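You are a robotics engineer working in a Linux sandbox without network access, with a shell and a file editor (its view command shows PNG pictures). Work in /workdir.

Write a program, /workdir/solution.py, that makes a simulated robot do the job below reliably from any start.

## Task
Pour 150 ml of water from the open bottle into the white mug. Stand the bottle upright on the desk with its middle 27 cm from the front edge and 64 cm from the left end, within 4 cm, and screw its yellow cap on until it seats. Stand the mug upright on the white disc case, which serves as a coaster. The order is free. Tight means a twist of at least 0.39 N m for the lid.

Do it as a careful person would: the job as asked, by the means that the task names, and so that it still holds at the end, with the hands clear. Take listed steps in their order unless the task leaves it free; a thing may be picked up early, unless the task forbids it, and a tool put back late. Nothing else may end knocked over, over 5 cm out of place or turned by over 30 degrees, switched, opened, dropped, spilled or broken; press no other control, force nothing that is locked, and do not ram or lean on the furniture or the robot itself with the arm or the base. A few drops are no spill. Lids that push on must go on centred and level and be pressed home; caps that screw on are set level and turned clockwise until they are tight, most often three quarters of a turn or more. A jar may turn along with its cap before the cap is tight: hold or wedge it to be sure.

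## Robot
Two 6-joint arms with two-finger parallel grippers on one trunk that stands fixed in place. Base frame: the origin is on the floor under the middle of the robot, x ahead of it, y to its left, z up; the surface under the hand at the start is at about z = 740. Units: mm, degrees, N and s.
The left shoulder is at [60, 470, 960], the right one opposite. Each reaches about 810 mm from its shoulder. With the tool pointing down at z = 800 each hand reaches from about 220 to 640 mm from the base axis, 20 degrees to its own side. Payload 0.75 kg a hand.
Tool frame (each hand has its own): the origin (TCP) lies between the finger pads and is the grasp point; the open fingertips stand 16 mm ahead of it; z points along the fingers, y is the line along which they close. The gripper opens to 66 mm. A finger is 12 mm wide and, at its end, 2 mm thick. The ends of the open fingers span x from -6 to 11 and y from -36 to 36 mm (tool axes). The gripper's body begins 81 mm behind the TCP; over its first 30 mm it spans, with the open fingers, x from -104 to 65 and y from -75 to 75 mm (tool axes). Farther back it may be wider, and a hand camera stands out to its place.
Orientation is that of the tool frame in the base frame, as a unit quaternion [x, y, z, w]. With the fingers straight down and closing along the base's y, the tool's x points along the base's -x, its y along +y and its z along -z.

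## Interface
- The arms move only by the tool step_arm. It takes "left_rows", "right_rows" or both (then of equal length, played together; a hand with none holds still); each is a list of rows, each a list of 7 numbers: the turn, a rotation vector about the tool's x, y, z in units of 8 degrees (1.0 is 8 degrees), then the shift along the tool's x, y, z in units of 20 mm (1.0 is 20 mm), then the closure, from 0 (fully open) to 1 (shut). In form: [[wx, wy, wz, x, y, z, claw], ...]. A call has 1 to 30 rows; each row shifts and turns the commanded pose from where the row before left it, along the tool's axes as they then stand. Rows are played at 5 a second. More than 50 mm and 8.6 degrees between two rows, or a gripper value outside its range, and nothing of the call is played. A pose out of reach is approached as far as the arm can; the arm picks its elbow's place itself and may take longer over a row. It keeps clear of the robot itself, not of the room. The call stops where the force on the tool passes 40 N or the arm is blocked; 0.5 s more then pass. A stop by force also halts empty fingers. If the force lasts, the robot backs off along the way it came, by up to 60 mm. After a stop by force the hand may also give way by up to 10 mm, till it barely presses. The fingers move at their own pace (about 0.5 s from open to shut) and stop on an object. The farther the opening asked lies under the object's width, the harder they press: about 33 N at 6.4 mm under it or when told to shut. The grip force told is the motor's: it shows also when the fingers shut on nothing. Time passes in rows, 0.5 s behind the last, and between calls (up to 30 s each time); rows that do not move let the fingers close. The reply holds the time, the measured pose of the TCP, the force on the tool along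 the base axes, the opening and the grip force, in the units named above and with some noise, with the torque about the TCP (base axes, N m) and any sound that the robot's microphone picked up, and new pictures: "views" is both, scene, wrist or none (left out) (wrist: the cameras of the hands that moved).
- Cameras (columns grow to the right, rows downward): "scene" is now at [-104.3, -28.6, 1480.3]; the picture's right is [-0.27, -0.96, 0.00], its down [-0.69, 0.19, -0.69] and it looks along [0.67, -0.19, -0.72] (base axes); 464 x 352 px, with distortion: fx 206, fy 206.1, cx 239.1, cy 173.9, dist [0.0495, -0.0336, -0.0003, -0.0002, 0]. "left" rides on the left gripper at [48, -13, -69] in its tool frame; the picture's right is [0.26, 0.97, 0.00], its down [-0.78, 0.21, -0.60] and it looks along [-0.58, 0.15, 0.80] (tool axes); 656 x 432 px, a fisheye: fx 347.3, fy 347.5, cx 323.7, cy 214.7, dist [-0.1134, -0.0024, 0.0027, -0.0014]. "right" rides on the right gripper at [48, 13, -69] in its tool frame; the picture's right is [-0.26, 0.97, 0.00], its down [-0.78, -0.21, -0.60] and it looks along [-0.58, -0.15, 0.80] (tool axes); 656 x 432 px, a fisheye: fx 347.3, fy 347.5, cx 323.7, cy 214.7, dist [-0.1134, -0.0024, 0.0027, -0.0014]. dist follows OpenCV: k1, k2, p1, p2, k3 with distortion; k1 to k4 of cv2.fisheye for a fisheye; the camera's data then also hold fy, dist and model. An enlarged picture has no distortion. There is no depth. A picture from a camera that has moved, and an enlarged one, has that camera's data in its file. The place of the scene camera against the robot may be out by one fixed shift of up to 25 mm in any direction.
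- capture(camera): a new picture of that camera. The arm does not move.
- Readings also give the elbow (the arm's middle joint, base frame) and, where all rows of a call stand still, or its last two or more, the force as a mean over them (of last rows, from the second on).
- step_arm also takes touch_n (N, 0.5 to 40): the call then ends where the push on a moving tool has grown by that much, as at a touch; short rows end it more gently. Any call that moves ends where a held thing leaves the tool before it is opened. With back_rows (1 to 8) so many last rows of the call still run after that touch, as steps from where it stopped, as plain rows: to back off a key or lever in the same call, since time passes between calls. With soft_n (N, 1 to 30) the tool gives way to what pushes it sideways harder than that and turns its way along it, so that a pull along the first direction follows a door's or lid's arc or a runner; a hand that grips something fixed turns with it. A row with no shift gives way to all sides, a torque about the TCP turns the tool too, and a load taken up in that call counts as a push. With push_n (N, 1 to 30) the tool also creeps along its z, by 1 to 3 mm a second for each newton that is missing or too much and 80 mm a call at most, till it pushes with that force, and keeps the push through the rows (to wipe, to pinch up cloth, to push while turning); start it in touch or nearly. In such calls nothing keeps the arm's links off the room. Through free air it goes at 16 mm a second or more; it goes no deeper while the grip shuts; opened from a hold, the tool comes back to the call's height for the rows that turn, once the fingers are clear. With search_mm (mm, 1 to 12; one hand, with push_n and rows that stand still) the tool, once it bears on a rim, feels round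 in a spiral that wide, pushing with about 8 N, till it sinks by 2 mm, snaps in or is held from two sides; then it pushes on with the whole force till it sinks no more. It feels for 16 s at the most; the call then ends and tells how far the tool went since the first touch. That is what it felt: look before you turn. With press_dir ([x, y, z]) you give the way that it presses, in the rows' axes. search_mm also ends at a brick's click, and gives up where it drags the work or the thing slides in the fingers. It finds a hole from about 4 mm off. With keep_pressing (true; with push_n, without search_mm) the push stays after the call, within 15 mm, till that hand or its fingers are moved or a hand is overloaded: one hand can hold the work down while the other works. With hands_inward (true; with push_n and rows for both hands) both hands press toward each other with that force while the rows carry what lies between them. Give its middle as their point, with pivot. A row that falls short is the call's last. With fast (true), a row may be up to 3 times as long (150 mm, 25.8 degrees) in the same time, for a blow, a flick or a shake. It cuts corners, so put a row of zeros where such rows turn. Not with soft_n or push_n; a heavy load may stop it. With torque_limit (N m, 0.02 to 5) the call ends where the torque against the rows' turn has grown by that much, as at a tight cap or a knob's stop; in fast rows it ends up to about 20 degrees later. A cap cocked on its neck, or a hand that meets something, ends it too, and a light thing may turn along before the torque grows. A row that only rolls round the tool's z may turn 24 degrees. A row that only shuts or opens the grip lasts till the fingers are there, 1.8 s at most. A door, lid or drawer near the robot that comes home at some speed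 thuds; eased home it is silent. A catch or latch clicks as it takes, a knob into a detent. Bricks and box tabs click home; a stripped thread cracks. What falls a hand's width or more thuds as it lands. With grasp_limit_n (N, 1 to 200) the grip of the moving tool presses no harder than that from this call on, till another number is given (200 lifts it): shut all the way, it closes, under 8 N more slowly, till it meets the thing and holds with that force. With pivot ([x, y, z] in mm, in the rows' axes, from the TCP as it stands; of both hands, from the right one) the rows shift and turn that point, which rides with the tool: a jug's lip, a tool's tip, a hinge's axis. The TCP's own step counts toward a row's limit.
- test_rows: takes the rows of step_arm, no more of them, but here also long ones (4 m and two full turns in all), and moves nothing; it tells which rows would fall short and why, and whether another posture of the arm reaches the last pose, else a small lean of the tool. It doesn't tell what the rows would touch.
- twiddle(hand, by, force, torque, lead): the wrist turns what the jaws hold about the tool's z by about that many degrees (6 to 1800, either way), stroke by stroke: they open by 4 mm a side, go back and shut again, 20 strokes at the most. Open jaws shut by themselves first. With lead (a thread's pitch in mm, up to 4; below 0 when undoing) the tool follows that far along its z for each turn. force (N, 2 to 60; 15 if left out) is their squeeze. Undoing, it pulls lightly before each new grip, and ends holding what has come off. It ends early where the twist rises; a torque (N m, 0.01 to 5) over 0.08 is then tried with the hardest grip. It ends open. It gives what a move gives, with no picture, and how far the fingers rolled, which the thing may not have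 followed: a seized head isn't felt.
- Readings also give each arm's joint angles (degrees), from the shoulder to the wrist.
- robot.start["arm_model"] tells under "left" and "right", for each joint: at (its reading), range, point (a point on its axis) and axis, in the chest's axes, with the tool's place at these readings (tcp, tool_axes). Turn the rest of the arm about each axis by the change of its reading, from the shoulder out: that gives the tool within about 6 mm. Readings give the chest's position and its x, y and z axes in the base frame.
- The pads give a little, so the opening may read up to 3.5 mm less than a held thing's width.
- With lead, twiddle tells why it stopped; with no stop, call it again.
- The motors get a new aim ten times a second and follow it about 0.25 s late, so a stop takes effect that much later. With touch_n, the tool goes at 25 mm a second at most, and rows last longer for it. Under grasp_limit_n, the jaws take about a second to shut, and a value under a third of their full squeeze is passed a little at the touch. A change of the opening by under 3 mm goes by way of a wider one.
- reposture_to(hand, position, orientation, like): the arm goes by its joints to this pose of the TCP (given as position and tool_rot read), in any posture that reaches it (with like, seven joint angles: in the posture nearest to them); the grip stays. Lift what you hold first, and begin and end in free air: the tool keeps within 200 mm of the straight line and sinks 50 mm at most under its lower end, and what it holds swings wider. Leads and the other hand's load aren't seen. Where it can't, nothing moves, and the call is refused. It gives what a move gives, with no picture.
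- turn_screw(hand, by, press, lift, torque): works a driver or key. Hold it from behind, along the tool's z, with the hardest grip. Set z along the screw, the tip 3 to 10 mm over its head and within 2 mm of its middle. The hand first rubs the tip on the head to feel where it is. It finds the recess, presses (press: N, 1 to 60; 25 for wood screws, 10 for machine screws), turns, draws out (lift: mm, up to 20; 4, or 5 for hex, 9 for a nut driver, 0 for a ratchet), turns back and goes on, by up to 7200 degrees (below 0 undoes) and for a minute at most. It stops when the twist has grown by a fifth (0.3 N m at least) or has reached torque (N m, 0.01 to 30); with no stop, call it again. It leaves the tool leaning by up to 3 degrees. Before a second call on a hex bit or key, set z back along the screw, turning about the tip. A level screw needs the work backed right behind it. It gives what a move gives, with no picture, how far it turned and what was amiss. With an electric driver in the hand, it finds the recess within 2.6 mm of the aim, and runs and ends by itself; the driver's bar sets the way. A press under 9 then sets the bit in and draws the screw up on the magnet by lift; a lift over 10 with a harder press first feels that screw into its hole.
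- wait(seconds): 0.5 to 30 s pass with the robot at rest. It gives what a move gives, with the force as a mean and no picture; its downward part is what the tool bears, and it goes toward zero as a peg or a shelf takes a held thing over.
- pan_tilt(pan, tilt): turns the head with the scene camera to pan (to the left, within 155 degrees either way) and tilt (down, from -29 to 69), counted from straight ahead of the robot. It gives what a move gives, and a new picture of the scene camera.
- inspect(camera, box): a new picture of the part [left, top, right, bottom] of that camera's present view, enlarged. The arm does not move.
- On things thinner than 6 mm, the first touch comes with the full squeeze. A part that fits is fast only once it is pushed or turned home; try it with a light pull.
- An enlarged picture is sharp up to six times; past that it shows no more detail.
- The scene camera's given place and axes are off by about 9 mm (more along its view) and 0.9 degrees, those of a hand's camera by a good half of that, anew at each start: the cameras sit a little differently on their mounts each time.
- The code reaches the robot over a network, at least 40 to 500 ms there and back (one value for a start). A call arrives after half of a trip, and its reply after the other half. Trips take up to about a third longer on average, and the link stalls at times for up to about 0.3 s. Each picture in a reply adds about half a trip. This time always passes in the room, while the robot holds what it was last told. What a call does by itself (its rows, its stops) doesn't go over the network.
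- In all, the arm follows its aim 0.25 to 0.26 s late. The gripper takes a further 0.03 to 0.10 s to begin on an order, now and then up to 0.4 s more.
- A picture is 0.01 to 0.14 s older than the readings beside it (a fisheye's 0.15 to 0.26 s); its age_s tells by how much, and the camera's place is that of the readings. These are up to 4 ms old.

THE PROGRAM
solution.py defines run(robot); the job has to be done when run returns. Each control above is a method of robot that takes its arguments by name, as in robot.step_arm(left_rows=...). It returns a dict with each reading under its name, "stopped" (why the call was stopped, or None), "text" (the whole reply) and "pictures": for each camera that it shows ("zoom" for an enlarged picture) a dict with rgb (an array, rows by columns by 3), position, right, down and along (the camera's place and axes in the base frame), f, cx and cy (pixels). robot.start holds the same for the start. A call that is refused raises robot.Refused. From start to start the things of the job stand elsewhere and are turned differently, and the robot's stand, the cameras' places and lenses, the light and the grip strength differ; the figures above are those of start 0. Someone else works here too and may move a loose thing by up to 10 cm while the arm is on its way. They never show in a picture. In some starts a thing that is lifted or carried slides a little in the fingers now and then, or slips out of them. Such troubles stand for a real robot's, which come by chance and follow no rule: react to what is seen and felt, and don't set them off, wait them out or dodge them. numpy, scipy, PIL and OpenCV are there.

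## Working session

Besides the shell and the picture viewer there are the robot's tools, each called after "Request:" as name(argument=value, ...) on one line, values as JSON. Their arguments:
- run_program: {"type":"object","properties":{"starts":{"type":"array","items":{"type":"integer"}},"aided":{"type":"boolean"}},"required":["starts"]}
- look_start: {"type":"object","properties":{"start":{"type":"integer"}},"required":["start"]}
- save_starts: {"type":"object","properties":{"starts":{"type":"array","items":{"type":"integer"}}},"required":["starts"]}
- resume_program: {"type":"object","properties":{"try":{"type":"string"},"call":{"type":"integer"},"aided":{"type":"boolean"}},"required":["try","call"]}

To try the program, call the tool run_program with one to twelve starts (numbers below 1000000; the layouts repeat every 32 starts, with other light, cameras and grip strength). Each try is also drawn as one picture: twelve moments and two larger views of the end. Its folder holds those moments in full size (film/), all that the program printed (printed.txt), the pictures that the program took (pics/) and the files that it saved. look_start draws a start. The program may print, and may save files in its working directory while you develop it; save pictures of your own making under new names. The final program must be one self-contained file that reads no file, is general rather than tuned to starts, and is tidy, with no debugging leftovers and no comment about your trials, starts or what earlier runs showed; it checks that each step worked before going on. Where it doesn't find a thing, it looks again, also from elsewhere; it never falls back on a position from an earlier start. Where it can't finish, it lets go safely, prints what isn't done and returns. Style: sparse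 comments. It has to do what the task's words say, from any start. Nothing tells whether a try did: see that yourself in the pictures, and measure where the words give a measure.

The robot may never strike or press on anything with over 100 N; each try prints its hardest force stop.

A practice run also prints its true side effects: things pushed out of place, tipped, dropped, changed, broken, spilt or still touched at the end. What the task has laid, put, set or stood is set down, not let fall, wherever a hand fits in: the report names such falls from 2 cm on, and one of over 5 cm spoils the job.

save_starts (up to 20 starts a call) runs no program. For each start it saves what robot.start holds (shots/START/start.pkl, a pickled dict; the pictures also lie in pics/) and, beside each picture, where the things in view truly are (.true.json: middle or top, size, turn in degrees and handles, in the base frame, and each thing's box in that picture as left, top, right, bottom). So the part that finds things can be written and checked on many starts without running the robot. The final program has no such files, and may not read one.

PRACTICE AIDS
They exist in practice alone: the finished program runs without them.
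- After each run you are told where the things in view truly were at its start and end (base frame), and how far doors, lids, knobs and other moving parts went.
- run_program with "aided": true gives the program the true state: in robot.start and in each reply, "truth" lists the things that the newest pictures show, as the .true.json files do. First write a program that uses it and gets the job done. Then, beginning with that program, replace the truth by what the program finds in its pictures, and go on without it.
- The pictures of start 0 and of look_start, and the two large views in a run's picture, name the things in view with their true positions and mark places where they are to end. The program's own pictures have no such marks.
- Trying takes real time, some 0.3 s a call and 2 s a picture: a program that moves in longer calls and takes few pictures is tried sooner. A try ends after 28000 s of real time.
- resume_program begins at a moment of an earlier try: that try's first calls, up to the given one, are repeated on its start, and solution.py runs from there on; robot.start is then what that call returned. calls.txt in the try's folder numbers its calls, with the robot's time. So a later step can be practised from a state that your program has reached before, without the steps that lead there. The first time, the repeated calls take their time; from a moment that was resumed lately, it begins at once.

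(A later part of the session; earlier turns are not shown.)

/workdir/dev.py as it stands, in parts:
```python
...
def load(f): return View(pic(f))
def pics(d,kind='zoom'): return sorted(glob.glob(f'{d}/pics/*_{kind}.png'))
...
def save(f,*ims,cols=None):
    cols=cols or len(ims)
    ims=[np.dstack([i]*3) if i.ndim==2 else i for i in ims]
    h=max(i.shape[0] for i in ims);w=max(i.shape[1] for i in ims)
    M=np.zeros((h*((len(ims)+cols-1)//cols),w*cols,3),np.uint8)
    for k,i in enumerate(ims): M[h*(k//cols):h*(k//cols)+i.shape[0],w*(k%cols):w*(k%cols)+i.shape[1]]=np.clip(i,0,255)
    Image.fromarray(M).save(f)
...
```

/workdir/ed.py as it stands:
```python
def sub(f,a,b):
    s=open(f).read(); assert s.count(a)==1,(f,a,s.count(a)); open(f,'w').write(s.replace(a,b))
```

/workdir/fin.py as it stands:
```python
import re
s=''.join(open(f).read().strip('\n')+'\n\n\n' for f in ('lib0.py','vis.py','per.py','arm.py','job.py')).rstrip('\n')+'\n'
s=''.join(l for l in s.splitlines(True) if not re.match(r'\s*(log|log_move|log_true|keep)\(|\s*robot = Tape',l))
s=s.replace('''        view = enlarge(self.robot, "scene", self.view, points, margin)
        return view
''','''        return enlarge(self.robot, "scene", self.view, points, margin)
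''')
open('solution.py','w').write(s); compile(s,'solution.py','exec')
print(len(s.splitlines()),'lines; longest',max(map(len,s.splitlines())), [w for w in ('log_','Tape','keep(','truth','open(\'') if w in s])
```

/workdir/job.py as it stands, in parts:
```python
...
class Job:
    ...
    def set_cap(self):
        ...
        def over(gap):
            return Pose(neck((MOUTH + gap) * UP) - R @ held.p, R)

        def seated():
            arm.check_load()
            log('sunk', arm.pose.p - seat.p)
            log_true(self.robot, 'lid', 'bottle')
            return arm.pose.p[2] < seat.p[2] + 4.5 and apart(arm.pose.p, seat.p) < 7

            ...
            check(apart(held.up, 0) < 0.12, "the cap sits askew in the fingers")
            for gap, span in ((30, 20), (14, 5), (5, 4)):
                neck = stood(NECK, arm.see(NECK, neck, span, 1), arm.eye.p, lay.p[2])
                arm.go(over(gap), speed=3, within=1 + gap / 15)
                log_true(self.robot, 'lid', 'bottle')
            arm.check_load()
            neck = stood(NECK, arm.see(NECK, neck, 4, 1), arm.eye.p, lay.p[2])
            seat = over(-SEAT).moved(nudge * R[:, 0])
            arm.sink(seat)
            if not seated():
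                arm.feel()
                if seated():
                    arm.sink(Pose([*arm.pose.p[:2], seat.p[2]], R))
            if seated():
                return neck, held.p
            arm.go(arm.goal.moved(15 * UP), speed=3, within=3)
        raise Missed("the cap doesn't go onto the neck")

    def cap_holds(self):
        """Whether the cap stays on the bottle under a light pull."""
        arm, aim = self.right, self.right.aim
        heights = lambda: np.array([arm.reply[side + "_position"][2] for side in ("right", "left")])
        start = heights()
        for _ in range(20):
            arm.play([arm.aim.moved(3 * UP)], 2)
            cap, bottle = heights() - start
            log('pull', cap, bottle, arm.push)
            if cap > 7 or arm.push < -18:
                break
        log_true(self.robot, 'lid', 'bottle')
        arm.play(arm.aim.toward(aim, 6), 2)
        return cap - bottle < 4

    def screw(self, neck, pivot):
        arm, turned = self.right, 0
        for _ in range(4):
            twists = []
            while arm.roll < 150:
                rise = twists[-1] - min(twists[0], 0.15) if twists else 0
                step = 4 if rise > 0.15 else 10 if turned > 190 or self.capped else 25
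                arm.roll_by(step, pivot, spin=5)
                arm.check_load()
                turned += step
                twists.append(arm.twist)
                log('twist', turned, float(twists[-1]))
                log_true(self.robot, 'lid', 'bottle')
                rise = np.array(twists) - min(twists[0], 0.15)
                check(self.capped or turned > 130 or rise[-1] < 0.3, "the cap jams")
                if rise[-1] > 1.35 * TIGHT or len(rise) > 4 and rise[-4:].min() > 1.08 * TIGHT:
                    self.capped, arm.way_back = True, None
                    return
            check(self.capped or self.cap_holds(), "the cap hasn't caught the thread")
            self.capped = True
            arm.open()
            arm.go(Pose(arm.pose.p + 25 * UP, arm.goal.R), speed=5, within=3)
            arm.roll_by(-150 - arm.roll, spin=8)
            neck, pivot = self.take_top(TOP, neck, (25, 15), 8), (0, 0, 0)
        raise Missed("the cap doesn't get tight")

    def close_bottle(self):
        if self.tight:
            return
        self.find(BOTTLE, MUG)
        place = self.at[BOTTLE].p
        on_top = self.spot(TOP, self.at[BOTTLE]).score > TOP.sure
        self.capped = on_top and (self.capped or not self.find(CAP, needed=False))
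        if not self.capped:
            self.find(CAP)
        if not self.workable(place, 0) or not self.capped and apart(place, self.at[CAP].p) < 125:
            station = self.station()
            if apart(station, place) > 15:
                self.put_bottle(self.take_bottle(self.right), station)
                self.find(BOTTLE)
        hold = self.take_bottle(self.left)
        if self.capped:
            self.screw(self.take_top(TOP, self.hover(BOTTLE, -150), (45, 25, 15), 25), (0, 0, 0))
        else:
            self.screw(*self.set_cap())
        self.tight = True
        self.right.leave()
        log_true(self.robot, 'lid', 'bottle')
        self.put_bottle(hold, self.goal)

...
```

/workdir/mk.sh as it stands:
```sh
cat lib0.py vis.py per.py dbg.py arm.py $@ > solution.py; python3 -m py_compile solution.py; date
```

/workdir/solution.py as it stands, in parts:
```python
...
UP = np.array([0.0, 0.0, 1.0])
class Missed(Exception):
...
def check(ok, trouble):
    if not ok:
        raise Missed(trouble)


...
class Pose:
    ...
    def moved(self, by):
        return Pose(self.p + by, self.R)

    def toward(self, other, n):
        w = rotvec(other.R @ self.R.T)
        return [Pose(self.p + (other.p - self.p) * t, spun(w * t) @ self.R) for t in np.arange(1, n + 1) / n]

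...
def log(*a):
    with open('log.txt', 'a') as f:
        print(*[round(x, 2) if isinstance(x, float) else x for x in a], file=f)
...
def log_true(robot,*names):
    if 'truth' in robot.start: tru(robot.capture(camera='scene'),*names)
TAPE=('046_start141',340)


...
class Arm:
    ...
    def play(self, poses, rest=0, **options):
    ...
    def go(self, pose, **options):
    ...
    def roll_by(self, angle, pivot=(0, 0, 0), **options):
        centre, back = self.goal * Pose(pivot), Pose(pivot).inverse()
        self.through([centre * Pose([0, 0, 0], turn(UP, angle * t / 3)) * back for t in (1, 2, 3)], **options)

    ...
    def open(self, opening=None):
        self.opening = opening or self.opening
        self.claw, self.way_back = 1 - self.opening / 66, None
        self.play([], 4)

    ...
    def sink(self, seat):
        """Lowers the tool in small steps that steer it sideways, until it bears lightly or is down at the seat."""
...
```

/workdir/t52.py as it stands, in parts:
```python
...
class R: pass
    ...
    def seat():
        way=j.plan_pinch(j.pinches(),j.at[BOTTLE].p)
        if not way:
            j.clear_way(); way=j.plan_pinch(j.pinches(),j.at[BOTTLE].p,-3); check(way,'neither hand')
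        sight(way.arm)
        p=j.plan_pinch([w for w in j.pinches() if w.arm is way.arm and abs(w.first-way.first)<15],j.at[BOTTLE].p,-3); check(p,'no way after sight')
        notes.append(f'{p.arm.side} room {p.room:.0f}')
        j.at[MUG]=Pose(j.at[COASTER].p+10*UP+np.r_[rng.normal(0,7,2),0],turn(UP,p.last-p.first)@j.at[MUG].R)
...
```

```bash
cd /workdir && python3 - <<'EOF'
from ed import sub
sub('job.py',"arm.push < -18","arm.push < -25")
EOF
sh mk.sh job.py; python3 - <<'EOF'
from ed import sub
sub('solution.py',"TAPE=()","TAPE=('046_start141',340)\nHACK=[1]")
sub('solution.py',"            arm.sink(seat)\n","            if HACK:\n                HACK.pop(); arm.sink(seat.moved(6 * R[:, 0])); seated(); return neck, held.p\n            arm.sink(seat)\n")
EOF
```

```text
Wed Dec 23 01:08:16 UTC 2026
```

Request:
resume_program(try="046_start141", call=340, aided=true)

```text
start 141: the program ran to its end; ended at 919 s after 267 calls; force stops 0; side effects: none; picture: runs/049_start141/film.png
truly, at the start (base frame, mm): water bottle middle [420.0, -29.0, 846.0], turned 150.0 degrees; mug middle [404.0, 76.0, 787.0], turned -178.0 degrees; left desk end top [465.0, -105.0, 740.0], turned -90.0 degrees; sealed white disc case middle [540.0, 0.0, 745.0], turned -90.0 degrees; lid middle [310.0, -200.0, 746.0], turned -90.0 degrees; sponge middle [588.0, -210.0, 756.0]
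truly, at the end (base frame, mm): water bottle middle [376.0, -121.0, 846.0], turned 145.0 degrees; mug middle [526.0, -12.0, 798.0], turned -114.0 degrees; left desk end top [465.0, -105.0, 740.0], turned -90.0 degrees; sealed white disc case middle [543.0, -2.0, 745.0], turned -90.0 degrees; microfibre cloth middle [601.0, 329.0, 743.0], its own corners [[424.0, 487.0, 743.0], [445.0, 164.0, 744.0], [767.0, 178.0, 743.0], [747.0, 500.0, 745.0]], 100% lying open; keyboard middle [465.0, -450.0, 753.0], turned -88.0 degrees; lid middle [376.0, -121.0, 950.0], turned 166.0 degrees
close_bottle: the cap hasn't caught the thread
withdrawing the right hand: the right arm stopped: stopped in row 5 (right hand): the held thing left the tool; the commanded pose is now the measured one
Done, with about 146 ml in the mug.
```

```bash
cd /workdir && python3 lg.py 049_start141 'sunk' 150 b | grep -v "cands\|TRUE bottle\|^twist" | cut -c1-140 | head -90
```

```text
sunk [6.2 3.3 7.7]
 TRUE lid [320, -51, 959] -78 2 [952, 966]
 TRUE lid [321, -53, 958] -102 5 [950, 967]
 TRUE lid [324, -56, 959] -127 6 [951, 967]
 TRUE lid [325, -60, 959] -152 6 [950, 967]
 TRUE lid [325, -63, 959] -176 7 [950, 967]
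 TRUE lid [324, -65, 959] 159 8 [950, 968]
 TRUE lid [324, -65, 960] 135 10 [951, 969]
 TRUE lid [321, -62, 960] 110 11 [950, 970]
 TRUE lid [319, -59, 960] 85 13 [949, 971]
 TRUE lid [318, -57, 960] 75 13 [949, 971]
 TRUE lid [316, -56, 960] 65 13 [949, 971]
 TRUE lid [314, -54, 960] 55 13 [949, 971]
 TRUE lid [312, -52, 960] 46 13 [949, 971]
 TRUE lid [311, -50, 959] 36 12 [948, 970]
 TRUE lid [310, -48, 959] 26 12 [948, 970]
 TRUE lid [308, -47, 959] 16 12 [949, 970]
 TRUE lid [307, -45, 959] 7 11 [949, 970]
 TRUE lid [306, -43, 959] -3 11 [949, 970]
 TRUE lid [305, -42, 959] -13 10 [949, 969]
 TRUE lid [305, -41, 959] -23 10 [949, 969]
pull -0.1 -0.1 18.5
pull 0.2 -0.3 11
pull 0.2 -0.4 6
pull 0.4 -0.5 3.3
pull 0.6 -0.5 0
pull 0.7 -0.7 -2.4
pull 0.9 -0.8 -4.5
pull 1.8 -0.8 -6.9
pull 5.2 -1.3 -6.3
pull 7.1 -1.4 -6.2
 TRUE lid [313, -52, 966] -24 13 [955, 977]
MISSED the cap hasn't caught the thread
 TRUE mug [526, -12, 798] -114 0 [750, 845] 
 TRUE lid [316, -48, 959] -27 5 [951, 968]
R456 [317 -57 966] err [4.6 -6.9 -2.3] [-1 -0.4 -2.6] F [-0 -2 -1] q [58 27 70 -2 85 -39] w 0 stopped in row 5 (right hand): the held thing 
===== close_bottle
 spot bottle [340 -51.8 744] 0.22 v117
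 spot bottle [322 -49.4 742] 0.42 v118
 spot mug [546 0.4 742] 0.82 v119
 spot cap on the bottle [328 -50 734] 0.8 v120
 spot cap [503 -72.7 733] 0.3 v122
 spot cap [674 -220 738] 0.34 v123
 spot cap [488 -76.2 738] 0.19 v124
 spot bottle [322 -49.1 742] 0.42 v125
 spot mug [546 0.5 742] 0.85 v126
 see bottle [292 -54.7 742] [2.6 0.3] 0.62 in tool [-102 8 76.2] v127
 spot bottle [322 -49.2 741] 0.44 v128
 see bottle [293 -54.8 742] [2.4 0.3] 0.59 in tool [-101 2.8 44.9] v129
 see bottle [294 -53.7 742] [2.4 -0.3] 0.53 in tool [-63.2 1.3 -11] v130
 see bottle [296 -58.3 742] [1.4 0.7] 0.43 in tool [-101 -2 -17] v131
 spot bottle [329 -51.2 729] 0.44 v132
bias left [-28.7 -7.7 6.3]
 spot bottle [329 -51.1 730] 0.4 v133
 spot bottle [331 -52 735] 0.29 v135
 spot bottle [339 -52.5 742] 0.19 v136
 spot bottle [358 -53.7 748] 0.09 v137
 see cap on the bottle [310 -56.9 744] [0.2 -0] 0.68 in tool [-20.6 -3.9 38] v138
 see cap on the bottle [308 -57.1 742] [0.5 0.1] 0.61 in tool [0.1 0.6 32.9] v139
 see cap on the bottle [307 -57.4 743] [0.9 0.3] 0.6 in tool [0.1 0.3 23.5] v140
 TRUE lid [312, -49, 953] 28 0 [946, 960]
 TRUE lid [312, -50, 953] 19 0 [946, 959]
 TRUE lid [312, -50, 953] 9 0 [946, 959]
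 TRUE lid [312, -51, 953] -1 1 [946, 959]
 TRUE lid [312, -51, 953] -11 1 [946, 959]
 TRUE lid [312, -51, 952] -21 1 [946, 959]
 TRUE lid [311, -51, 952] -31 1 [946, 959]
 TRUE lid [311, -52, 952] -41 1 [946, 959]
 TRUE lid [311, -52, 952] -51 1 [945, 959]
 TRUE lid [310, -52, 952] -61 1 [945, 959]
 TRUE lid [310, -52, 952] -71 1 [945, 959]
 TRUE lid [310, -53, 952] -81 1 [945, 959]
 TRUE lid [310, -53, 952] -91 1 [945, 959]
```

```bash
cd /workdir && python3 - <<'EOF'
from ed import sub
sub('job.py',"""            if seated():
                return neck, held.p
""","""            if seated():
                arm.way_back = way_back + [over(40)]
                return neck, held.p
""")
s=open('job.py').read()
a=s.index("    def cap_holds(self):"); b=s.index("    def screw(self, neck, pivot):")
s=s[:a]+'''    def try_cap(self, turned, way_back):
        """Pulls lightly. A cap that comes up without the bottle is turned back in the air, to be laid down again."""
        arm, aim = self.right, self.right.aim
        heights = lambda: np.array([arm.reply[side + "_position"][2] for side in ("right", "left")])
        start = heights()
        for _ in range(20):
            arm.play([arm.aim.moved(3 * UP)], 2)
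            cap, bottle = heights() - start
            log('pull', cap, bottle, arm.push)
            if cap > 7 or arm.push < -25:
                break
        log_true(self.robot, 'lid', 'bottle')
        if cap - bottle > 4:
            arm.go(arm.goal.moved(30 * UP), speed=5, within=5)
            arm.roll_by(-turned, spin=8)
            arm.way_back = way_back
            raise Missed("the cap hasn't caught the thread")
        arm.play(arm.aim.toward(aim, 6), 2)

'''+s[b:]
open('job.py','w').write(s)
sub('job.py',"""            check(self.capped or self.cap_holds(), "the cap hasn't caught the thread")
""","""            if not self.capped:
                self.try_cap(turned, way_back)
""")
sub('job.py',"        arm, turned = self.right, 0\n","        arm, turned, way_back = self.right, 0, self.right.way_back\n")
EOF
sh mk.sh job.py; python3 - <<'EOF'
from ed import sub
sub('solution.py',"TAPE=()","TAPE=('046_start141',340)\nHACK=[1]")
sub('solution.py',"            arm.sink(seat)\n","            if HACK:\n                HACK.pop(); arm.sink(seat.moved(6 * R[:, 0])); seated(); arm.way_back = way_back + [over(40)]; return neck, held.p\n            arm.sink(seat)\n")
EOF
```

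```text
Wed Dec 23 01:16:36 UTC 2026
```

Request:
resume_program(try="046_start141", call=340, aided=true)

```text
start 141: the program ran to its end; ended at 940 s after 256 calls; force stops 0; side effects: none; picture: runs/050_start141/film.png
truly, at the start (base frame, mm): water bottle middle [420.0, -29.0, 846.0], turned 150.0 degrees; mug middle [404.0, 76.0, 787.0], turned -178.0 degrees; left desk end top [465.0, -105.0, 740.0], turned -90.0 degrees; sealed white disc case middle [540.0, 0.0, 745.0], turned -90.0 degrees; lid middle [310.0, -200.0, 746.0], turned -90.0 degrees; sponge middle [588.0, -210.0, 756.0]
truly, at the end (base frame, mm): water bottle middle [374.0, -122.0, 846.0], turned 136.0 degrees; mug middle [526.0, -12.0, 798.0], turned -114.0 degrees; left desk end top [465.0, -105.0, 740.0], turned -90.0 degrees; sealed white disc case middle [543.0, -2.0, 745.0], turned -90.0 degrees; microfibre cloth middle [601.0, 329.0, 743.0], its own corners [[424.0, 487.0, 743.0], [445.0, 164.0, 744.0], [767.0, 178.0, 743.0], [747.0, 500.0, 745.0]], 100% lying open; keyboard middle [465.0, -450.0, 753.0], turned -88.0 degrees; lid middle [374.0, -122.0, 950.0], turned 50.0 degrees
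close_bottle: the cap hasn't caught the thread
Done, with about 146 ml in the mug.
```

```bash
cd /workdir && python3 fin.py && python3 -m pyflakes solution.py 2>/dev/null; mkdir -p old/v051 && cp lib0.py vis.py per.py arm.py job.py old/v051/ && cp solution.py old/solution_051.py; sed -n '/def take_cap/,/def stand_bottle/p' solution.py
```

```text
1353 lines; longest 133 []
    def take_cap(self):
        """Raises the cap above the bottle's height; gives its pose in the tool's frame and where it lay."""
        arm, roll = self.right, self.cap_roll(self.at[BOTTLE].p, self.left.pose, -6)
        check(roll is not None, "the right hand has no way to the cap")
        cap = self.take_top(CAP, self.hover(CAP, roll), (75, 35, 15), 40)
        cap = arm.see(CAP, cap, 4, 3)
        held = arm.pose.inverse() * cap
        arm.lift(CARRY)
        arm.go(arm.goal.moved((MOUTH + 45 - CARRY) * UP), speed=18, within=8)
        arm.roll_by(-150 - roll, spin=8)
        return held, cap

    def set_cap(self):
        arm = self.right
        # The held cap hides much of the hand's view, so the neck is looked for first.
        neck = arm.see(NECK, self.hover(BOTTLE, 0, 25), 45, 1)
        held, lay = self.take_cap()
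        neck, way_back = Pose([*neck.p[:2], lay.p[2]], upright(lay.up)), arm.way_back
        R = neck.R @ attitude(arm.radial(neck.p) + 150, 0)

        def over(gap):
            return Pose(neck((MOUTH + gap) * UP) - R @ held.p, R)

        def seated():
            arm.check_load()
            return arm.pose.p[2] < seat.p[2] + 4.5 and apart(arm.pose.p, seat.p) < 7

        # One camera tells the place least well along the tool's x, so the tries differ that way.
        for nudge in (0.5, 2, -1, 0.5):
            arm.way_back = way_back
            arm.go(over(40), speed=18, within=5)
            arm.check_load()
            held = arm.pose.inverse() * arm.see(CAP, arm.pose * held, 4)
            check(apart(held.up, 0) < 0.12, "the cap sits askew in the fingers")
            for gap, span in ((30, 20), (14, 5), (5, 4)):
                neck = stood(NECK, arm.see(NECK, neck, span, 1), arm.eye.p, lay.p[2])
                arm.go(over(gap), speed=3, within=1 + gap / 15)
            arm.check_load()
            neck = stood(NECK, arm.see(NECK, neck, 4, 1), arm.eye.p, lay.p[2])
            seat = over(-SEAT).moved(nudge * R[:, 0])
            arm.sink(seat)
            if not seated():
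                arm.feel()
                if seated():
                    arm.sink(Pose([*arm.pose.p[:2], seat.p[2]], R))
            if seated():
                arm.way_back = way_back + [over(40)]
                return neck, held.p
            arm.go(arm.goal.moved(15 * UP), speed=3, within=3)
        raise Missed("the cap doesn't go onto the neck")

    def try_cap(self, turned, way_back):
        """Pulls lightly. A cap that comes up without the bottle is turned back in the air, to be laid down again."""
        arm, aim = self.right, self.right.aim
        heights = lambda: np.array([arm.reply[side + "_position"][2] for side in ("right", "left")])
        start = heights()
        for _ in range(20):
            arm.play([arm.aim.moved(3 * UP)], 2)
            cap, bottle = heights() - start
            if cap > 7 or arm.push < -25:
                break
        if cap - bottle > 4:
            arm.go(arm.goal.moved(30 * UP), speed=5, within=5)
            arm.roll_by(-turned, spin=8)
            arm.way_back = way_back
            raise Missed("the cap hasn't caught the thread")
        arm.play(arm.aim.toward(aim, 6), 2)

    def screw(self, neck, pivot):
        arm, turned, way_back = self.right, 0, self.right.way_back
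        for _ in range(4):
            twists = []
            while arm.roll < 150:
                rise = twists[-1] - min(twists[0], 0.15) if twists else 0
                step = 4 if rise > 0.15 else 10 if turned > 190 or self.capped else 25
                arm.roll_by(step, pivot, spin=5)
                arm.check_load()
                turned += step
                twists.append(arm.twist)
                rise = np.array(twists) - min(twists[0], 0.15)
                check(self.capped or turned > 130 or rise[-1] < 0.3, "the cap jams")
                if rise[-1] > 1.35 * TIGHT or len(rise) > 4 and rise[-4:].min() > 1.08 * TIGHT:
                    self.capped, arm.way_back = True, None
                    return
            if not self.capped:
                self.try_cap(turned, way_back)
            self.capped = True
            arm.open()
            arm.go(Pose(arm.pose.p + 25 * UP, arm.goal.R), speed=5, within=3)
            arm.roll_by(-150 - arm.roll, spin=8)
            neck, pivot = self.take_top(TOP, neck, (25, 15), 8), (0, 0, 0)
        raise Missed("the cap doesn't get tight")

    def close_bottle(self):
        if self.tight:
            return
        self.find(BOTTLE, MUG)
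        place = self.at[BOTTLE].p
        on_top = self.spot(TOP, self.at[BOTTLE]).score > TOP.sure
        self.capped = on_top and (self.capped or not self.find(CAP, needed=False))
        if not self.capped:
            self.find(CAP)
        if not self.workable(place, 0) or not self.capped and apart(place, self.at[CAP].p) < 125:
            station = self.station()
            if apart(station, place) > 15:
                self.put_bottle(self.take_bottle(self.right), station)
                self.find(BOTTLE)
        hold = self.take_bottle(self.left)
        if self.capped:
            self.screw(self.take_top(TOP, self.hover(BOTTLE, -150), (45, 25, 15), 25), (0, 0, 0))
        else:
            self.screw(*self.set_cap())
        self.tight = True
        self.right.leave()
        self.put_bottle(hold, self.goal)

    def stand_bottle(self):
```

Request:
run_program(starts=[224,225,226,227,228,229,230,231,232,233,234,235])

```text
start 224: the program ran to its end; ended at 513 s after 349 calls; force stops 0; side effects: none; picture: runs/051_start224/film.png
truly, at the start (base frame, mm): water bottle middle [433.0, -159.0, 846.0], turned 131.0 degrees; mug middle [398.0, 68.0, 787.0], turned 169.0 degrees; left desk end top [465.0, -105.0, 740.0], turned -90.0 degrees; sealed white disc case middle [540.0, 0.0, 745.0], turned -90.0 degrees; lid middle [310.0, -200.0, 746.0], turned -90.0 degrees; keyboard middle [465.0, -450.0, 753.0], turned -88.0 degrees; sponge middle [588.0, -210.0, 756.0]
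truly, at the end (base frame, mm): water bottle middle [396.0, -129.0, 846.0], turned 135.0 degrees; mug middle [530.0, 5.0, 798.0], turned 161.0 degrees; left desk end top [465.0, -105.0, 740.0], turned -90.0 degrees; sealed white disc case middle [543.0, -3.0, 745.0], turned -90.0 degrees; microfibre cloth middle [601.0, 329.0, 743.0], its own corners [[424.0, 487.0, 743.0], [445.0, 164.0, 744.0], [767.0, 178.0, 743.0], [747.0, 500.0, 745.0]], 100% lying open; keyboard middle [465.0, -450.0, 753.0], turned -88.0 degrees; lid middle [396.0, -129.0, 950.0], turned 41.0 degrees
truly, parts that move: monitor turns from 0 (shut) to -8 (open) degrees: 0 at the start, 0 to 0 on the way, 0 at the end
seat_mug: the right hand's camera lost sight of the mug
Done, with about 155 ml in the mug.

start 225: the program ran to its end; ended at 678 s after 422 calls; force stops 0; side effects: none; picture: runs/051_start225/film.png
truly, at the start (base frame, mm): water bottle middle [455.0, -94.0, 846.0], turned -3.0 degrees; mug middle [452.0, 26.0, 787.0], turned 88.0 degrees; left desk end top [515.0, -155.0, 740.0], turned -90.0 degrees; sealed white disc case middle [590.0, -50.0, 745.0], turned -90.0 degrees; lid middle [360.0, -250.0, 746.0], turned -90.0 degrees; sponge middle [638.0, -260.0, 756.0]; keyboard middle [515.0, -500.0, 753.0], turned -88.0 degrees
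truly, at the end (base frame, mm): water bottle middle [445.0, -170.0, 846.0], turned -30.0 degrees; mug middle [595.0, -35.0, 798.0], turned 81.0 degrees; left desk end top [515.0, -155.0, 740.0], turned -90.0 degrees; sealed white disc case middle [591.0, -52.0, 745.0], turned -90.0 degrees; lid middle [445.0, -170.0, 950.0], turned 27.0 degrees; microfibre cloth middle [651.0, 279.0, 743.0], its own corners [[474.0, 437.0, 743.0], [495.0, 114.0, 744.0], [817.0, 128.0, 743.0], [797.0, 450.0, 745.0]], 100% lying open; keyboard middle [515.0, -500.0, 753.0], turned -88.0 degrees
seat_mug: the mug has slid in the fingers
Done, with about 152 ml in the mug.

start 226: the program ran to its end; ended at 586 s after 341 calls; force stops 0; side effects: none; picture: runs/051_start226/film.png
truly, at the start (base frame, mm): water bottle middle [468.0, -143.0, 846.0], turned 125.0 degrees; mug middle [366.0, 63.0, 787.0], turned 162.0 degrees; left desk end top [465.0, -105.0, 740.0], turned -90.0 degrees; sealed white disc case middle [540.0, 0.0, 745.0], turned -90.0 degrees; lid middle [310.0, -200.0, 746.0], turned -90.0 degrees; sponge middle [588.0, -210.0, 756.0]; keyboard middle [465.0, -450.0, 753.0], turned -88.0 degrees
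truly, at the end (base frame, mm): water bottle middle [392.0, -122.0, 846.0], turned 145.0 degrees; mug middle [537.0, 7.0, 798.0], turned 138.0 degrees; left desk end top [465.0, -105.0, 740.0], turned -90.0 degrees; sealed white disc case middle [542.0, -1.0, 745.0], turned -90.0 degrees; microfibre cloth middle [601.0, 329.0, 743.0], its own corners [[424.0, 487.0, 743.0], [445.0, 164.0, 744.0], [767.0, 178.0, 743.0], [747.0, 500.0, 745.0]], 100% lying open; keyboard middle [465.0, -450.0, 753.0], turned -88.0 degrees; lid middle [392.0, -122.0, 950.0], turned 43.0 degrees
truly, parts that move: monitor turns from 0 (shut) to -8 (open) degrees: 0 at the start, 0 to 0 on the way, 0 at the end
pour: the bottle has slid in the fingers
Done, with about 145 ml in the mug.

start 227: the program ran to its end; ended at 630 s after 373 calls; force stops 0; side effects: none; picture: runs/051_start227/film.png
truly, at the start (base frame, mm): water bottle middle [548.0, -182.0, 846.0], turned 15.0 degrees; mug middle [444.0, 21.0, 787.0], turned 166.0 degrees; left desk end top [515.0, -155.0, 740.0], turned -90.0 degrees; sealed white disc case middle [590.0, -50.0, 745.0], turned -90.0 degrees; lid middle [360.0, -250.0, 746.0], turned -90.0 degrees; keyboard middle [515.0, -500.0, 753.0], turned -88.0 degrees; sponge middle [638.0, -260.0, 756.0]
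truly, at the end (base frame, mm): water bottle middle [431.0, -169.0, 846.0], turned 2.0 degrees; mug middle [586.0, -51.0, 798.0], turned -165.0 degrees; left desk end top [515.0, -155.0, 740.0], turned -90.0 degrees; sealed white disc case middle [592.0, -49.0, 745.0], turned -90.0 degrees; lid middle [431.0, -169.0, 950.0], turned -13.0 degrees; keyboard middle [515.0, -500.0, 753.0], turned -88.0 degrees; sponge middle [638.0, -260.0, 756.0]; microfibre cloth middle [651.0, 279.0, 743.0], its own corners [[474.0, 437.0, 743.0], [495.0, 114.0, 744.0], [817.0, 128.0, 743.0], [797.0, 450.0, 745.0]], 100% lying open; black headphones middle [734.0, -400.0, 783.0], turned -90.0 degrees; snack bar middle [765.0, -272.0, 750.0], turned -6.0 degrees; spare mains plug middle [849.0, -441.0, 748.0], turned 8.0 degrees
pour: the bottle has slid in the fingers
close_bottle: the bottle has slid in the fingers
Done, with about 149 ml in the mug.

start 228: the program ran to its end; ended at 592 s after 357 calls; force stops 0; side effects: none; picture: runs/051_start228/film.png
truly, at the start (base frame, mm): water bottle middle [391.0, -63.0, 846.0], turned 32.0 degrees; mug middle [376.0, 63.0, 787.0], turned -109.0 degrees; left desk end top [465.0, -105.0, 740.0], turned -90.0 degrees; sealed white disc case middle [540.0, 0.0, 745.0], turned -90.0 degrees; lid middle [310.0, -200.0, 746.0], turned -90.0 degrees
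truly, at the end (base frame, mm): water bottle middle [378.0, -127.0, 846.0], turned 22.0 degrees; mug middle [549.0, -8.0, 798.0], turned -101.0 degrees; left desk end top [465.0, -105.0, 740.0], turned -90.0 degrees; sealed white disc case middle [539.0, 1.0, 745.0], turned -90.0 degrees; microfibre cloth middle [601.0, 329.0, 743.0], its own corners [[424.0, 487.0, 743.0], [445.0, 164.0, 744.0], [767.0, 178.0, 743.0], [747.0, 500.0, 745.0]], 100% lying open; keyboard middle [465.0, -450.0, 753.0], turned -88.0 degrees; lid middle [378.0, -127.0, 950.0], turned 42.0 degrees
truly, parts that move: monitor turns from 0 (shut) to -8 (open) degrees: 0 at the start, 0 to 0 on the way, 0 at the end; first amplifier level knob turns from 0 (shut) to 270 (open) degrees: 25 at the start, 25 to 25 on the way, 25 at the end
Done, with about 144 ml in the mug.

start 229: the program ran to its end; ended at 572 s after 362 calls; force stops 0; side effects: none; picture: runs/051_start229/film.png
truly, at the start (base frame, mm): water bottle middle [408.0, -1.0, 846.0], turned 90.0 degrees; mug middle [375.0, 134.0, 787.0], turned -85.0 degrees; left desk end top [465.0, -55.0, 740.0], turned -90.0 degrees; sealed white disc case middle [540.0, 50.0, 745.0], turned -90.0 degrees; lid middle [310.0, -150.0, 746.0], turned -90.0 degrees
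truly, at the end (base frame, mm): water bottle middle [395.0, -83.0, 846.0], turned 123.0 degrees; mug middle [539.0, 28.0, 798.0], turned -77.0 degrees; left desk end top [465.0, -55.0, 740.0], turned -90.0 degrees; sealed white disc case middle [541.0, 49.0, 745.0], turned -90.0 degrees; microfibre cloth middle [601.0, 379.0, 743.0], its own corners [[424.0, 537.0, 743.0], [445.0, 214.0, 744.0], [768.0, 228.0, 743.0], [747.0, 550.0, 745.0]], 100% lying open; keyboard middle [465.0, -400.0, 753.0], turned -88.0 degrees; lid middle [395.0, -83.0, 950.0], turned 44.0 degrees
truly, parts that move: monitor turns from 0 (shut) to -8 (open) degrees: 0 at the start, 0 to 0 on the way, 0 at the end; first amplifier level knob turns from 0 (shut) to 270 (open) degrees: 25 at the start, 25 to 25 on the way, 25 at the end
Done, with about 150 ml in the mug.

start 230: the program ran to its end; ended at 634 s after 396 calls; force stops 0; side effects: none; picture: runs/051_start230/film.png
truly, at the start (base frame, mm): water bottle middle [394.0, 19.0, 846.0], turned 153.0 degrees; mug middle [394.0, 136.0, 787.0], turned 95.0 degrees; left desk end top [465.0, -55.0, 740.0], turned -90.0 degrees; sealed white disc case middle [540.0, 50.0, 745.0], turned -90.0 degrees; lid middle [310.0, -150.0, 746.0], turned -90.0 degrees; sponge middle [588.0, -160.0, 756.0]
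truly, at the end (base frame, mm): water bottle middle [391.0, -84.0, 846.0], turned 154.0 degrees; mug middle [535.0, 57.0, 798.0], turned 128.0 degrees; left desk end top [465.0, -55.0, 740.0], turned -90.0 degrees; sealed white disc case middle [542.0, 48.0, 745.0], turned -90.0 degrees; microfibre cloth middle [601.0, 379.0, 743.0], its own corners [[424.0, 537.0, 743.0], [445.0, 214.0, 744.0], [768.0, 228.0, 743.0], [747.0, 550.0, 745.0]], 100% lying open; keyboard middle [465.0, -400.0, 753.0], turned -88.0 degrees; lid middle [391.0, -84.0, 950.0], turned 50.0 degrees
truly, parts that move: monitor turns from 0 (shut) to -8 (open) degrees: 0 at the start, 0 to 0 on the way, 0 at the end
seat_mug: the left arm stopped: stopped in row 1 (left hand): the held thing left the tool; the commanded pose is now the measured one
Done, with about 153 ml in the mug.

start 231: the program ran to its end; ended at 504 s after 323 calls; force stops 0; side effects: none; picture: runs/051_start231/film.png
truly, at the start (base frame, mm): water bottle middle [454.0, -103.0, 846.0], turned -57.0 degrees; mug middle [388.0, 96.0, 787.0], turned 177.0 degrees; left desk end top [465.0, -55.0, 740.0], turned -90.0 degrees; sealed white disc case middle [540.0, 50.0, 745.0], turned -90.0 degrees; lid middle [310.0, -150.0, 746.0], turned -90.0 degrees; keyboard middle [465.0, -400.0, 753.0], turned -88.0 degrees; sponge middle [588.0, -160.0, 756.0]
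truly, at the end (base frame, mm): water bottle middle [397.0, -80.0, 846.0], turned 4.0 degrees; mug middle [529.0, 55.0, 798.0], turned 154.0 degrees; left desk end top [465.0, -55.0, 740.0], turned -90.0 degrees; sealed white disc case middle [542.0, 48.0, 745.0], turned -90.0 degrees; microfibre cloth middle [601.0, 379.0, 743.0], its own corners [[424.0, 537.0, 743.0], [445.0, 214.0, 744.0], [767.0, 228.0, 743.0], [747.0, 550.0, 745.0]], 100% lying open; keyboard middle [465.0, -400.0, 753.0], turned -88.0 degrees; lid middle [397.0, -80.0, 950.0], turned 61.0 degrees
truly, parts that move: monitor turns from 0 (shut) to -8 (open) degrees: 0 at the start, 0 to 0 on the way, 0 at the end; first amplifier level knob turns from 0 (shut) to 270 (open) degrees: 25 at the start, 25 to 25 on the way, 25 at the end
Done, with about 149 ml in the mug.

start 232: the program ran to its end; ended at 465 s after 296 calls; force stops 0; side effects: none; picture: runs/051_start232/film.png
truly, at the start (base frame, mm): water bottle middle [403.0, -174.0, 846.0], turned -180.0 degrees; mug middle [400.0, 60.0, 787.0], turned -108.0 degrees; left desk end top [465.0, -105.0, 740.0], turned -90.0 degrees; sealed white disc case middle [540.0, 0.0, 745.0], turned -90.0 degrees; lid middle [310.0, -200.0, 746.0], turned -90.0 degrees
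truly, at the end (base frame, mm): water bottle middle [397.0, -129.0, 846.0], turned 179.0 degrees; mug middle [542.0, -13.0, 798.0], turned -112.0 degrees; left desk end top [465.0, -105.0, 740.0], turned -90.0 degrees; sealed white disc case middle [539.0, 2.0, 745.0], turned -90.0 degrees; microfibre cloth middle [601.0, 329.0, 743.0], its own corners [[424.0, 487.0, 743.0], [445.0, 164.0, 744.0], [767.0, 178.0, 743.0], [747.0, 500.0, 745.0]], 100% lying open; keyboard middle [465.0, -450.0, 753.0], turned -88.0 degrees; lid middle [397.0, -129.0, 950.0], turned 38.0 degrees
truly, parts that move: monitor turns from 0 (shut) to -8 (open) degrees: 0 at the start, 0 to 0 on the way, 0 at the end
Done, with about 148 ml in the mug.

start 233: the program ran to its end; ended at 588 s after 379 calls; force stops 0; side effects: none; picture: runs/051_start233/film.png
truly, at the start (base frame, mm): water bottle middle [389.0, -94.0, 846.0], turned 139.0 degrees; mug middle [392.0, 33.0, 787.0], turned 180.0 degrees; left desk end top [465.0, -155.0, 740.0], turned -90.0 degrees; sealed white disc case middle [540.0, -50.0, 745.0], turned -90.0 degrees; lid middle [310.0, -250.0, 746.0], turned -90.0 degrees; sponge middle [588.0, -260.0, 756.0]; keyboard middle [465.0, -500.0, 753.0], turned -88.0 degrees
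truly, at the end (base frame, mm): water bottle middle [394.0, -177.0, 846.0], turned 122.0 degrees; mug middle [521.0, -40.0, 798.0], turned -179.0 degrees; left desk end top [465.0, -155.0, 740.0], turned -90.0 degrees; sealed white disc case middle [542.0, -49.0, 745.0], turned -90.0 degrees; lid middle [394.0, -177.0, 950.0], turned 24.0 degrees; microfibre cloth middle [601.0, 279.0, 743.0], its own corners [[424.0, 437.0, 743.0], [445.0, 114.0, 744.0], [767.0, 128.0, 743.0], [747.0, 450.0, 745.0]], 100% lying open; keyboard middle [465.0, -500.0, 753.0], turned -88.0 degrees; sponge middle [588.0, -260.0, 756.0]; black headphones middle [684.0, -400.0, 783.0], turned -90.0 degrees
truly, parts that move: monitor turns from 0 (shut) to -8 (open) degrees: 0 at the start, 0 to 0 on the way, 0 at the end
Done, with about 155 ml in the mug.

start 234: the program ran to its end; ended at 687 s after 391 calls; force stops 0; side effects: none; picture: runs/051_start234/film.png
truly, at the start (base frame, mm): water bottle middle [404.0, 18.0, 846.0], turned 87.0 degrees; mug middle [399.0, 146.0, 787.0], turned -82.0 degrees; left desk end top [465.0, -55.0, 740.0], turned -90.0 degrees; sealed white disc case middle [540.0, 50.0, 745.0], turned -90.0 degrees; lid middle [310.0, -150.0, 746.0], turned -90.0 degrees; sponge middle [588.0, -160.0, 756.0]; keyboard middle [465.0, -400.0, 753.0], turned -88.0 degrees
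truly, at the end (base frame, mm): water bottle middle [383.0, -59.0, 846.0], turned 126.0 degrees; mug middle [540.0, 33.0, 798.0], turned -107.0 degrees; left desk end top [465.0, -55.0, 740.0], turned -90.0 degrees; sealed white disc case middle [542.0, 50.0, 745.0], turned -90.0 degrees; microfibre cloth middle [601.0, 379.0, 743.0], its own corners [[424.0, 537.0, 743.0], [445.0, 214.0, 744.0], [768.0, 228.0, 743.0], [747.0, 550.0, 745.0]], 100% lying open; keyboard middle [465.0, -400.0, 753.0], turned -88.0 degrees; lid middle [383.0, -59.0, 950.0], turned 82.0 degrees
truly, parts that move: monitor turns from 0 (shut) to -8 (open) degrees: 0 at the start, 0 to 0 on the way, 0 at the end
close_bottle: the left hand lacks room
Done, with about 147 ml in the mug.

start 235: the program ran to its end; ended at 558 s after 336 calls; force stops 0; side effects: none; picture: runs/051_start235/film.png
truly, at the start (base frame, mm): water bottle middle [450.0, -131.0, 846.0], turned 49.0 degrees; mug middle [373.0, 52.0, 787.0], turned -142.0 degrees; left desk end top [465.0, -105.0, 740.0], turned -90.0 degrees; sealed white disc case middle [540.0, 0.0, 745.0], turned -90.0 degrees; lid middle [310.0, -200.0, 746.0], turned -90.0 degrees; sponge middle [588.0, -210.0, 756.0]; keyboard middle [465.0, -450.0, 753.0], turned -88.0 degrees
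truly, at the end (base frame, mm): water bottle middle [384.0, -115.0, 846.0], turned 63.0 degrees; mug middle [546.0, -2.0, 798.0], turned -79.0 degrees; left desk end top [465.0, -105.0, 740.0], turned -90.0 degrees; sealed white disc case middle [542.0, -1.0, 745.0], turned -90.0 degrees; microfibre cloth middle [601.0, 329.0, 743.0], its own corners [[424.0, 487.0, 743.0], [445.0, 164.0, 744.0], [767.0, 178.0, 743.0], [747.0, 500.0, 745.0]], 100% lying open; keyboard middle [465.0, -450.0, 753.0], turned -88.0 degrees; lid middle [384.0, -115.0, 950.0], turned 41.0 degrees
truly, parts that move: monitor turns from 0 (shut) to -8 (open) degrees: 0 at the start, 0 to 0 on the way, 0 at the end
Done, with about 145 ml in the mug.
```

```bash
cd /workdir; cat t46.py; cat t53.py | head -30; ls runs/051_start224 runs/051_start224/pics | head -30; for s in 224 230 234; do echo $s; cat runs/051_start$s/printed.txt | head; done
```

```text
# level in the mug in each scene zoom of an unaided run that shows it
import sys
from dev import *
off={1:(50,-50),3:(50,-50),27:(50,-50),**{k:(0,50) for k in (5,6,7,10,20,29)},**{k:(0,-50) for k in (9,14,21,25,26,28,31)}}
for d in sys.argv[1:]:
    s=int(d.split('start')[1]); o=off.get(s%32,(0,0)); c=np.array([540+o[0],o[1],750.]); out=[]; mug=None
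    for f in pics(d):
        j=json.load(open(f[:-4]+'.json'))
        if j['position'][2]<1400: continue
        v=load(f)
        if not v.shows(v.pixel(c+95*UP)) or j['f']<900: continue
        g=best(v,mug_shape,Pose(c),grid((30,1.5),(30,1.5),(0,1)),1.5)
        m=fit(v,mug_shape,g,(10,10,10,.5,.5,0))
        if m.score<.45: continue
        l,sc=waterline(v,m)
        if sc>.45: out.append('%s:%.1f(%.2f)'%(os.path.basename(f)[:3],l,sc))
    print(s,' '.join(out))
from dev import *
ims=[]
def see(view,kind,guess,span,tilt=6):
    g=kind.grain; ends=guess([kind.low*UP,kind.high*UP])
    shifts=sight_grid(view,ends.mean(0),span,g,0.7*span,3*g)
    found=[guess]+likely(view,kind.shapes[0],guess,shifts,g,1+span//5,7*g)
    for shape in kind.shapes:
        found=[fit(view,shape,f,(30,30,30,tilt,tilt,0),g*np.array([2.5,2,1.5,1,.6,.4])) for f in found]
    return distinct(found,4)
for n in (370,667):
    v=load(f'runs/040_start213/pics/{n:03d}_zoom.png'); F=see(v,BOTTLE,Pose([318,-92,738]),55)
    print(n,v.p,[(f.p,round(f.score,2)) for f in F]); ims.append(cv2.resize(draw(v,bottle_shape,F[0]),None,fx=.6,fy=.6,interpolation=cv2.INTER_AREA))
v=load('runs/040_start213/pics/659_zoom.png')
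F=[fit(v,cap_shape,g,(30,30,30,5,5,0)) for g in guesses(v,CAP,np.array([470,-50,740.]),260)]
print([(f.p,round(f.score,2)) for f in F]); ims.append(cv2.resize(draw(v,cap_shape,max(F,key=lambda f:f.score)),None,fx=.8,fy=.8,interpolation=cv2.INTER_AREA))
save('pics/m.png',*ims)
runs/051_start224:
calls.txt
film
film.png
pics
printed.txt
solution.py

runs/051_start224/pics:
000_left.json
000_left.png
000_right.json
000_right.png
000_scene.json
000_scene.png
002_zoom.json
002_zoom.png
008_zoom.json
008_zoom.png
011_scene.json
011_scene.png
012_zoom.json
012_zoom.png
013_zoom.json
013_zoom.png
014_zoom.json
014_zoom.png
015_zoom.json
015_zoom.png
016_zoom.json
224
seat_mug: the right hand's camera lost sight of the mug
Done, with about 155 ml in the mug.
230
seat_mug: the left arm stopped: stopped in row 1 (left hand): the held thing left the tool; the commanded pose is now the measured one
Done, with about 153 ml in the mug.
234
close_bottle: the left hand lacks room
Done, with about 147 ml in the mug.
```

View /workdir/runs/051_start230/film.png

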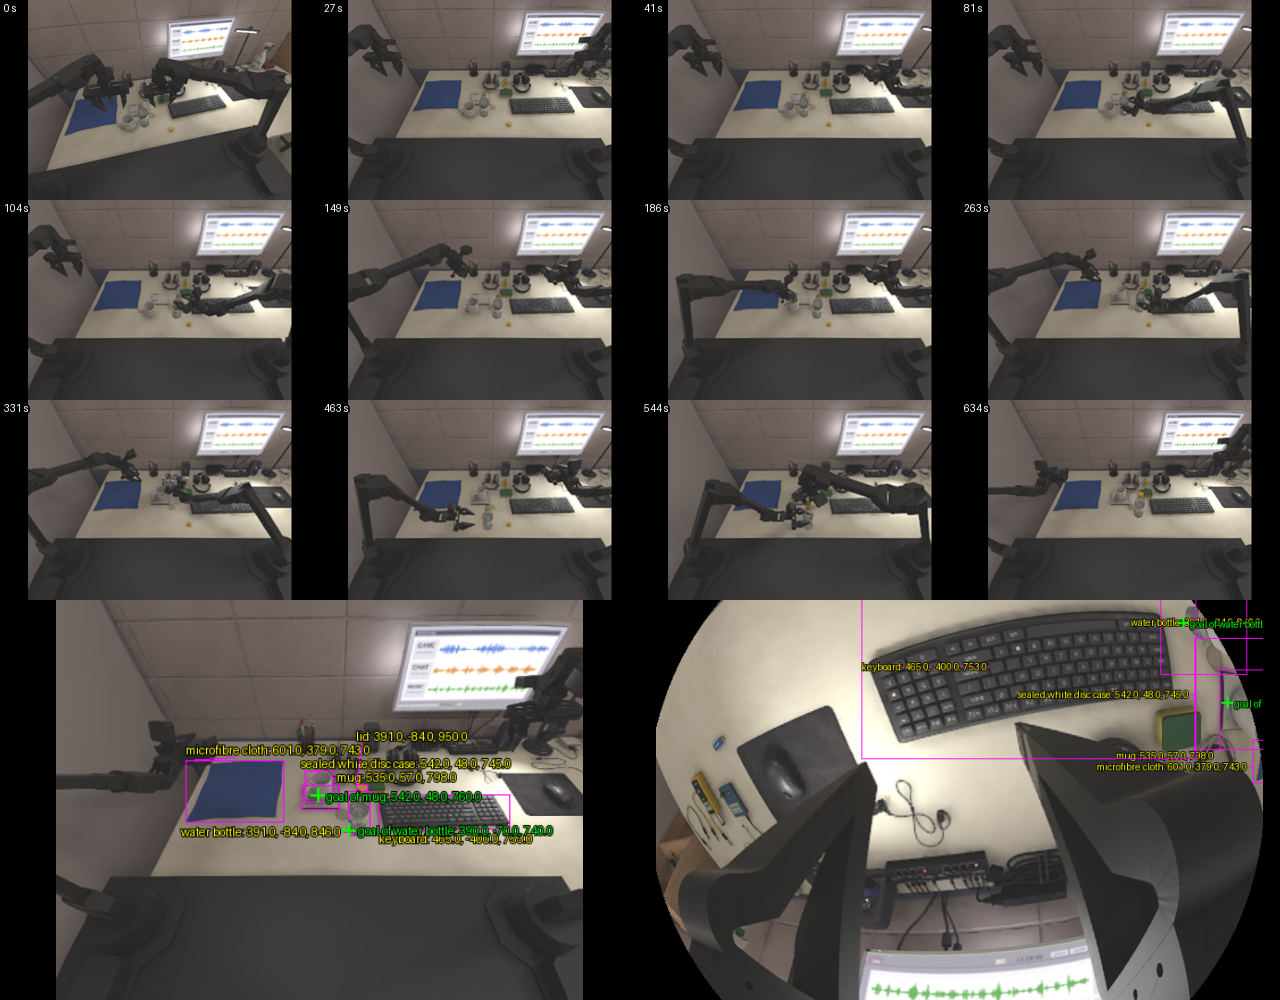

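```bash
cd /workdir && cat > t56.py <<'EOF'
from dev import *
ims=[]
for s in (224,227,235):
    d=f'runs/051_start{s}'
    for f in pics(d):
        j=json.load(open(f[:-4]+'.json'))
        if f.endswith('012_zoom.png'): ims.append(cv2.resize(load(f).rgb,(420,320),interpolation=cv2.INTER_AREA))
d='runs/051_start224'
L=open(d+'/calls.txt').read().split('\n'); print([l for l in L[25:75] if 'inspect' in l or 'repost' in l])
for f in pics(d):
    j=json.load(open(f[:-4]+'.json')); n=int(os.path.basename(f)[:3])
    if 25<n<75: print(os.path.basename(f),np.round(j['position']),round(j['f']))
save('pics/m.png',*ims)
EOF
python3 t56.py; OMP_NUM_THREADS=1 python3 t46.py runs/051_start* | awk '{print $1, $(NF-2), $(NF-1), $NF}'
```

```text
['26 25.4 s inspect', '27 25.5 s inspect', '29 27.3 s inspect', '30 29.0 s inspect', '31 29.1 s inspect', '32 30.0 s inspect', '33 30.6 s inspect', '36 36.7 s inspect', '37 36.8 s inspect', '39 39.5 s inspect', '40 40.4 s inspect', '41 40.6 s inspect', '42 40.7 s inspect', '43 41.4 s inspect', '44 41.5 s inspect', '45 41.6 s inspect', '46 41.7 s inspect', '47 41.8 s inspect', '50 46.7 s inspect', '54 56.4 s reposture_to', '55 56.4 s inspect', '56 58.2 s inspect', '57 58.4 s inspect', '58 59.3 s inspect', '59 59.9 s inspect', '62 65.6 s inspect', '63 65.7 s inspect', '65 68.4 s inspect', '66 69.2 s inspect', '67 69.3 s inspect', '70 74.0 s inspect']
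028_zoom.png [-126.  -80. 1492.] 1242
029_zoom.png [-126.  -80. 1492.] 1116
031_zoom.png [-103.    0. 1477.] 637
032_zoom.png [-103.    0. 1477.] 1232
033_zoom.png [-103.    0. 1477.] 637
034_zoom.png [-103.    0. 1477.] 1242
035_zoom.png [-103.    0. 1477.] 1235
039_zoom.png [-103.    0. 1477.] 1242
040_zoom.png [-103.    0. 1477.] 1233
043_zoom.png [280. -38. 988.] 537
044_zoom.png [-103.    0. 1477.] 1233
045_zoom.png [-103.    0. 1477.] 1232
046_zoom.png [-103.    0. 1477.] 637
047_zoom.png [-103.    0. 1477.] 1233
048_zoom.png [-103.    0. 1477.] 1235
049_zoom.png [-103.    0. 1477.] 1233
050_zoom.png [-103.    0. 1477.] 1235
051_zoom.png [-103.    0. 1477.] 1233
055_zoom.png [332.  71. 915.] 346
061_zoom.png [-103.    0. 1477.] 637
062_zoom.png [-103.    0. 1477.] 1232
064_zoom.png [-103.    0. 1477.] 637
065_zoom.png [-103.    0. 1477.] 1242
066_zoom.png [-103.    0. 1477.] 1232
070_zoom.png [-103.    0. 1477.] 1242
071_zoom.png [-103.    0. 1477.] 1233
073_zoom.png [ 262.  111. 1004.] 628
074_zoom.png [-103.    0. 1477.] 1233
224 265:42.7(0.99) 384:42.4(1.00) 390:42.5(0.99)
225 464:42.7(0.98) 466:42.8(0.97) 467:42.6(0.99)
226 383:41.5(1.00) 385:41.8(0.85) 386:41.5(1.00)
227 379:40.1(1.00) 382:40.1(1.00) 387:39.8(1.00)
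228 279:41.1(0.99) 398:41.1(0.99) 401:41.0(1.00)
229 288:42.6(1.00) 402:42.8(1.00) 406:42.8(1.00)
230 328:43.0(1.00) 438:43.0(1.00) 442:43.0(1.00)
231 360:42.6(1.00) 362:42.6(0.99) 363:42.6(1.00)
232 214:41.9(1.00) 331:41.8(0.99) 335:41.8(0.99)
233 422:42.1(0.71) 423:42.9(0.69) 424:43.6(1.00)
234 436:42.1(0.94) 437:41.6(0.92) 438:42.1(0.95)awk: cmd. line:1: (FILENAME=- FNR=12) fatal: attempt to access field -1
```

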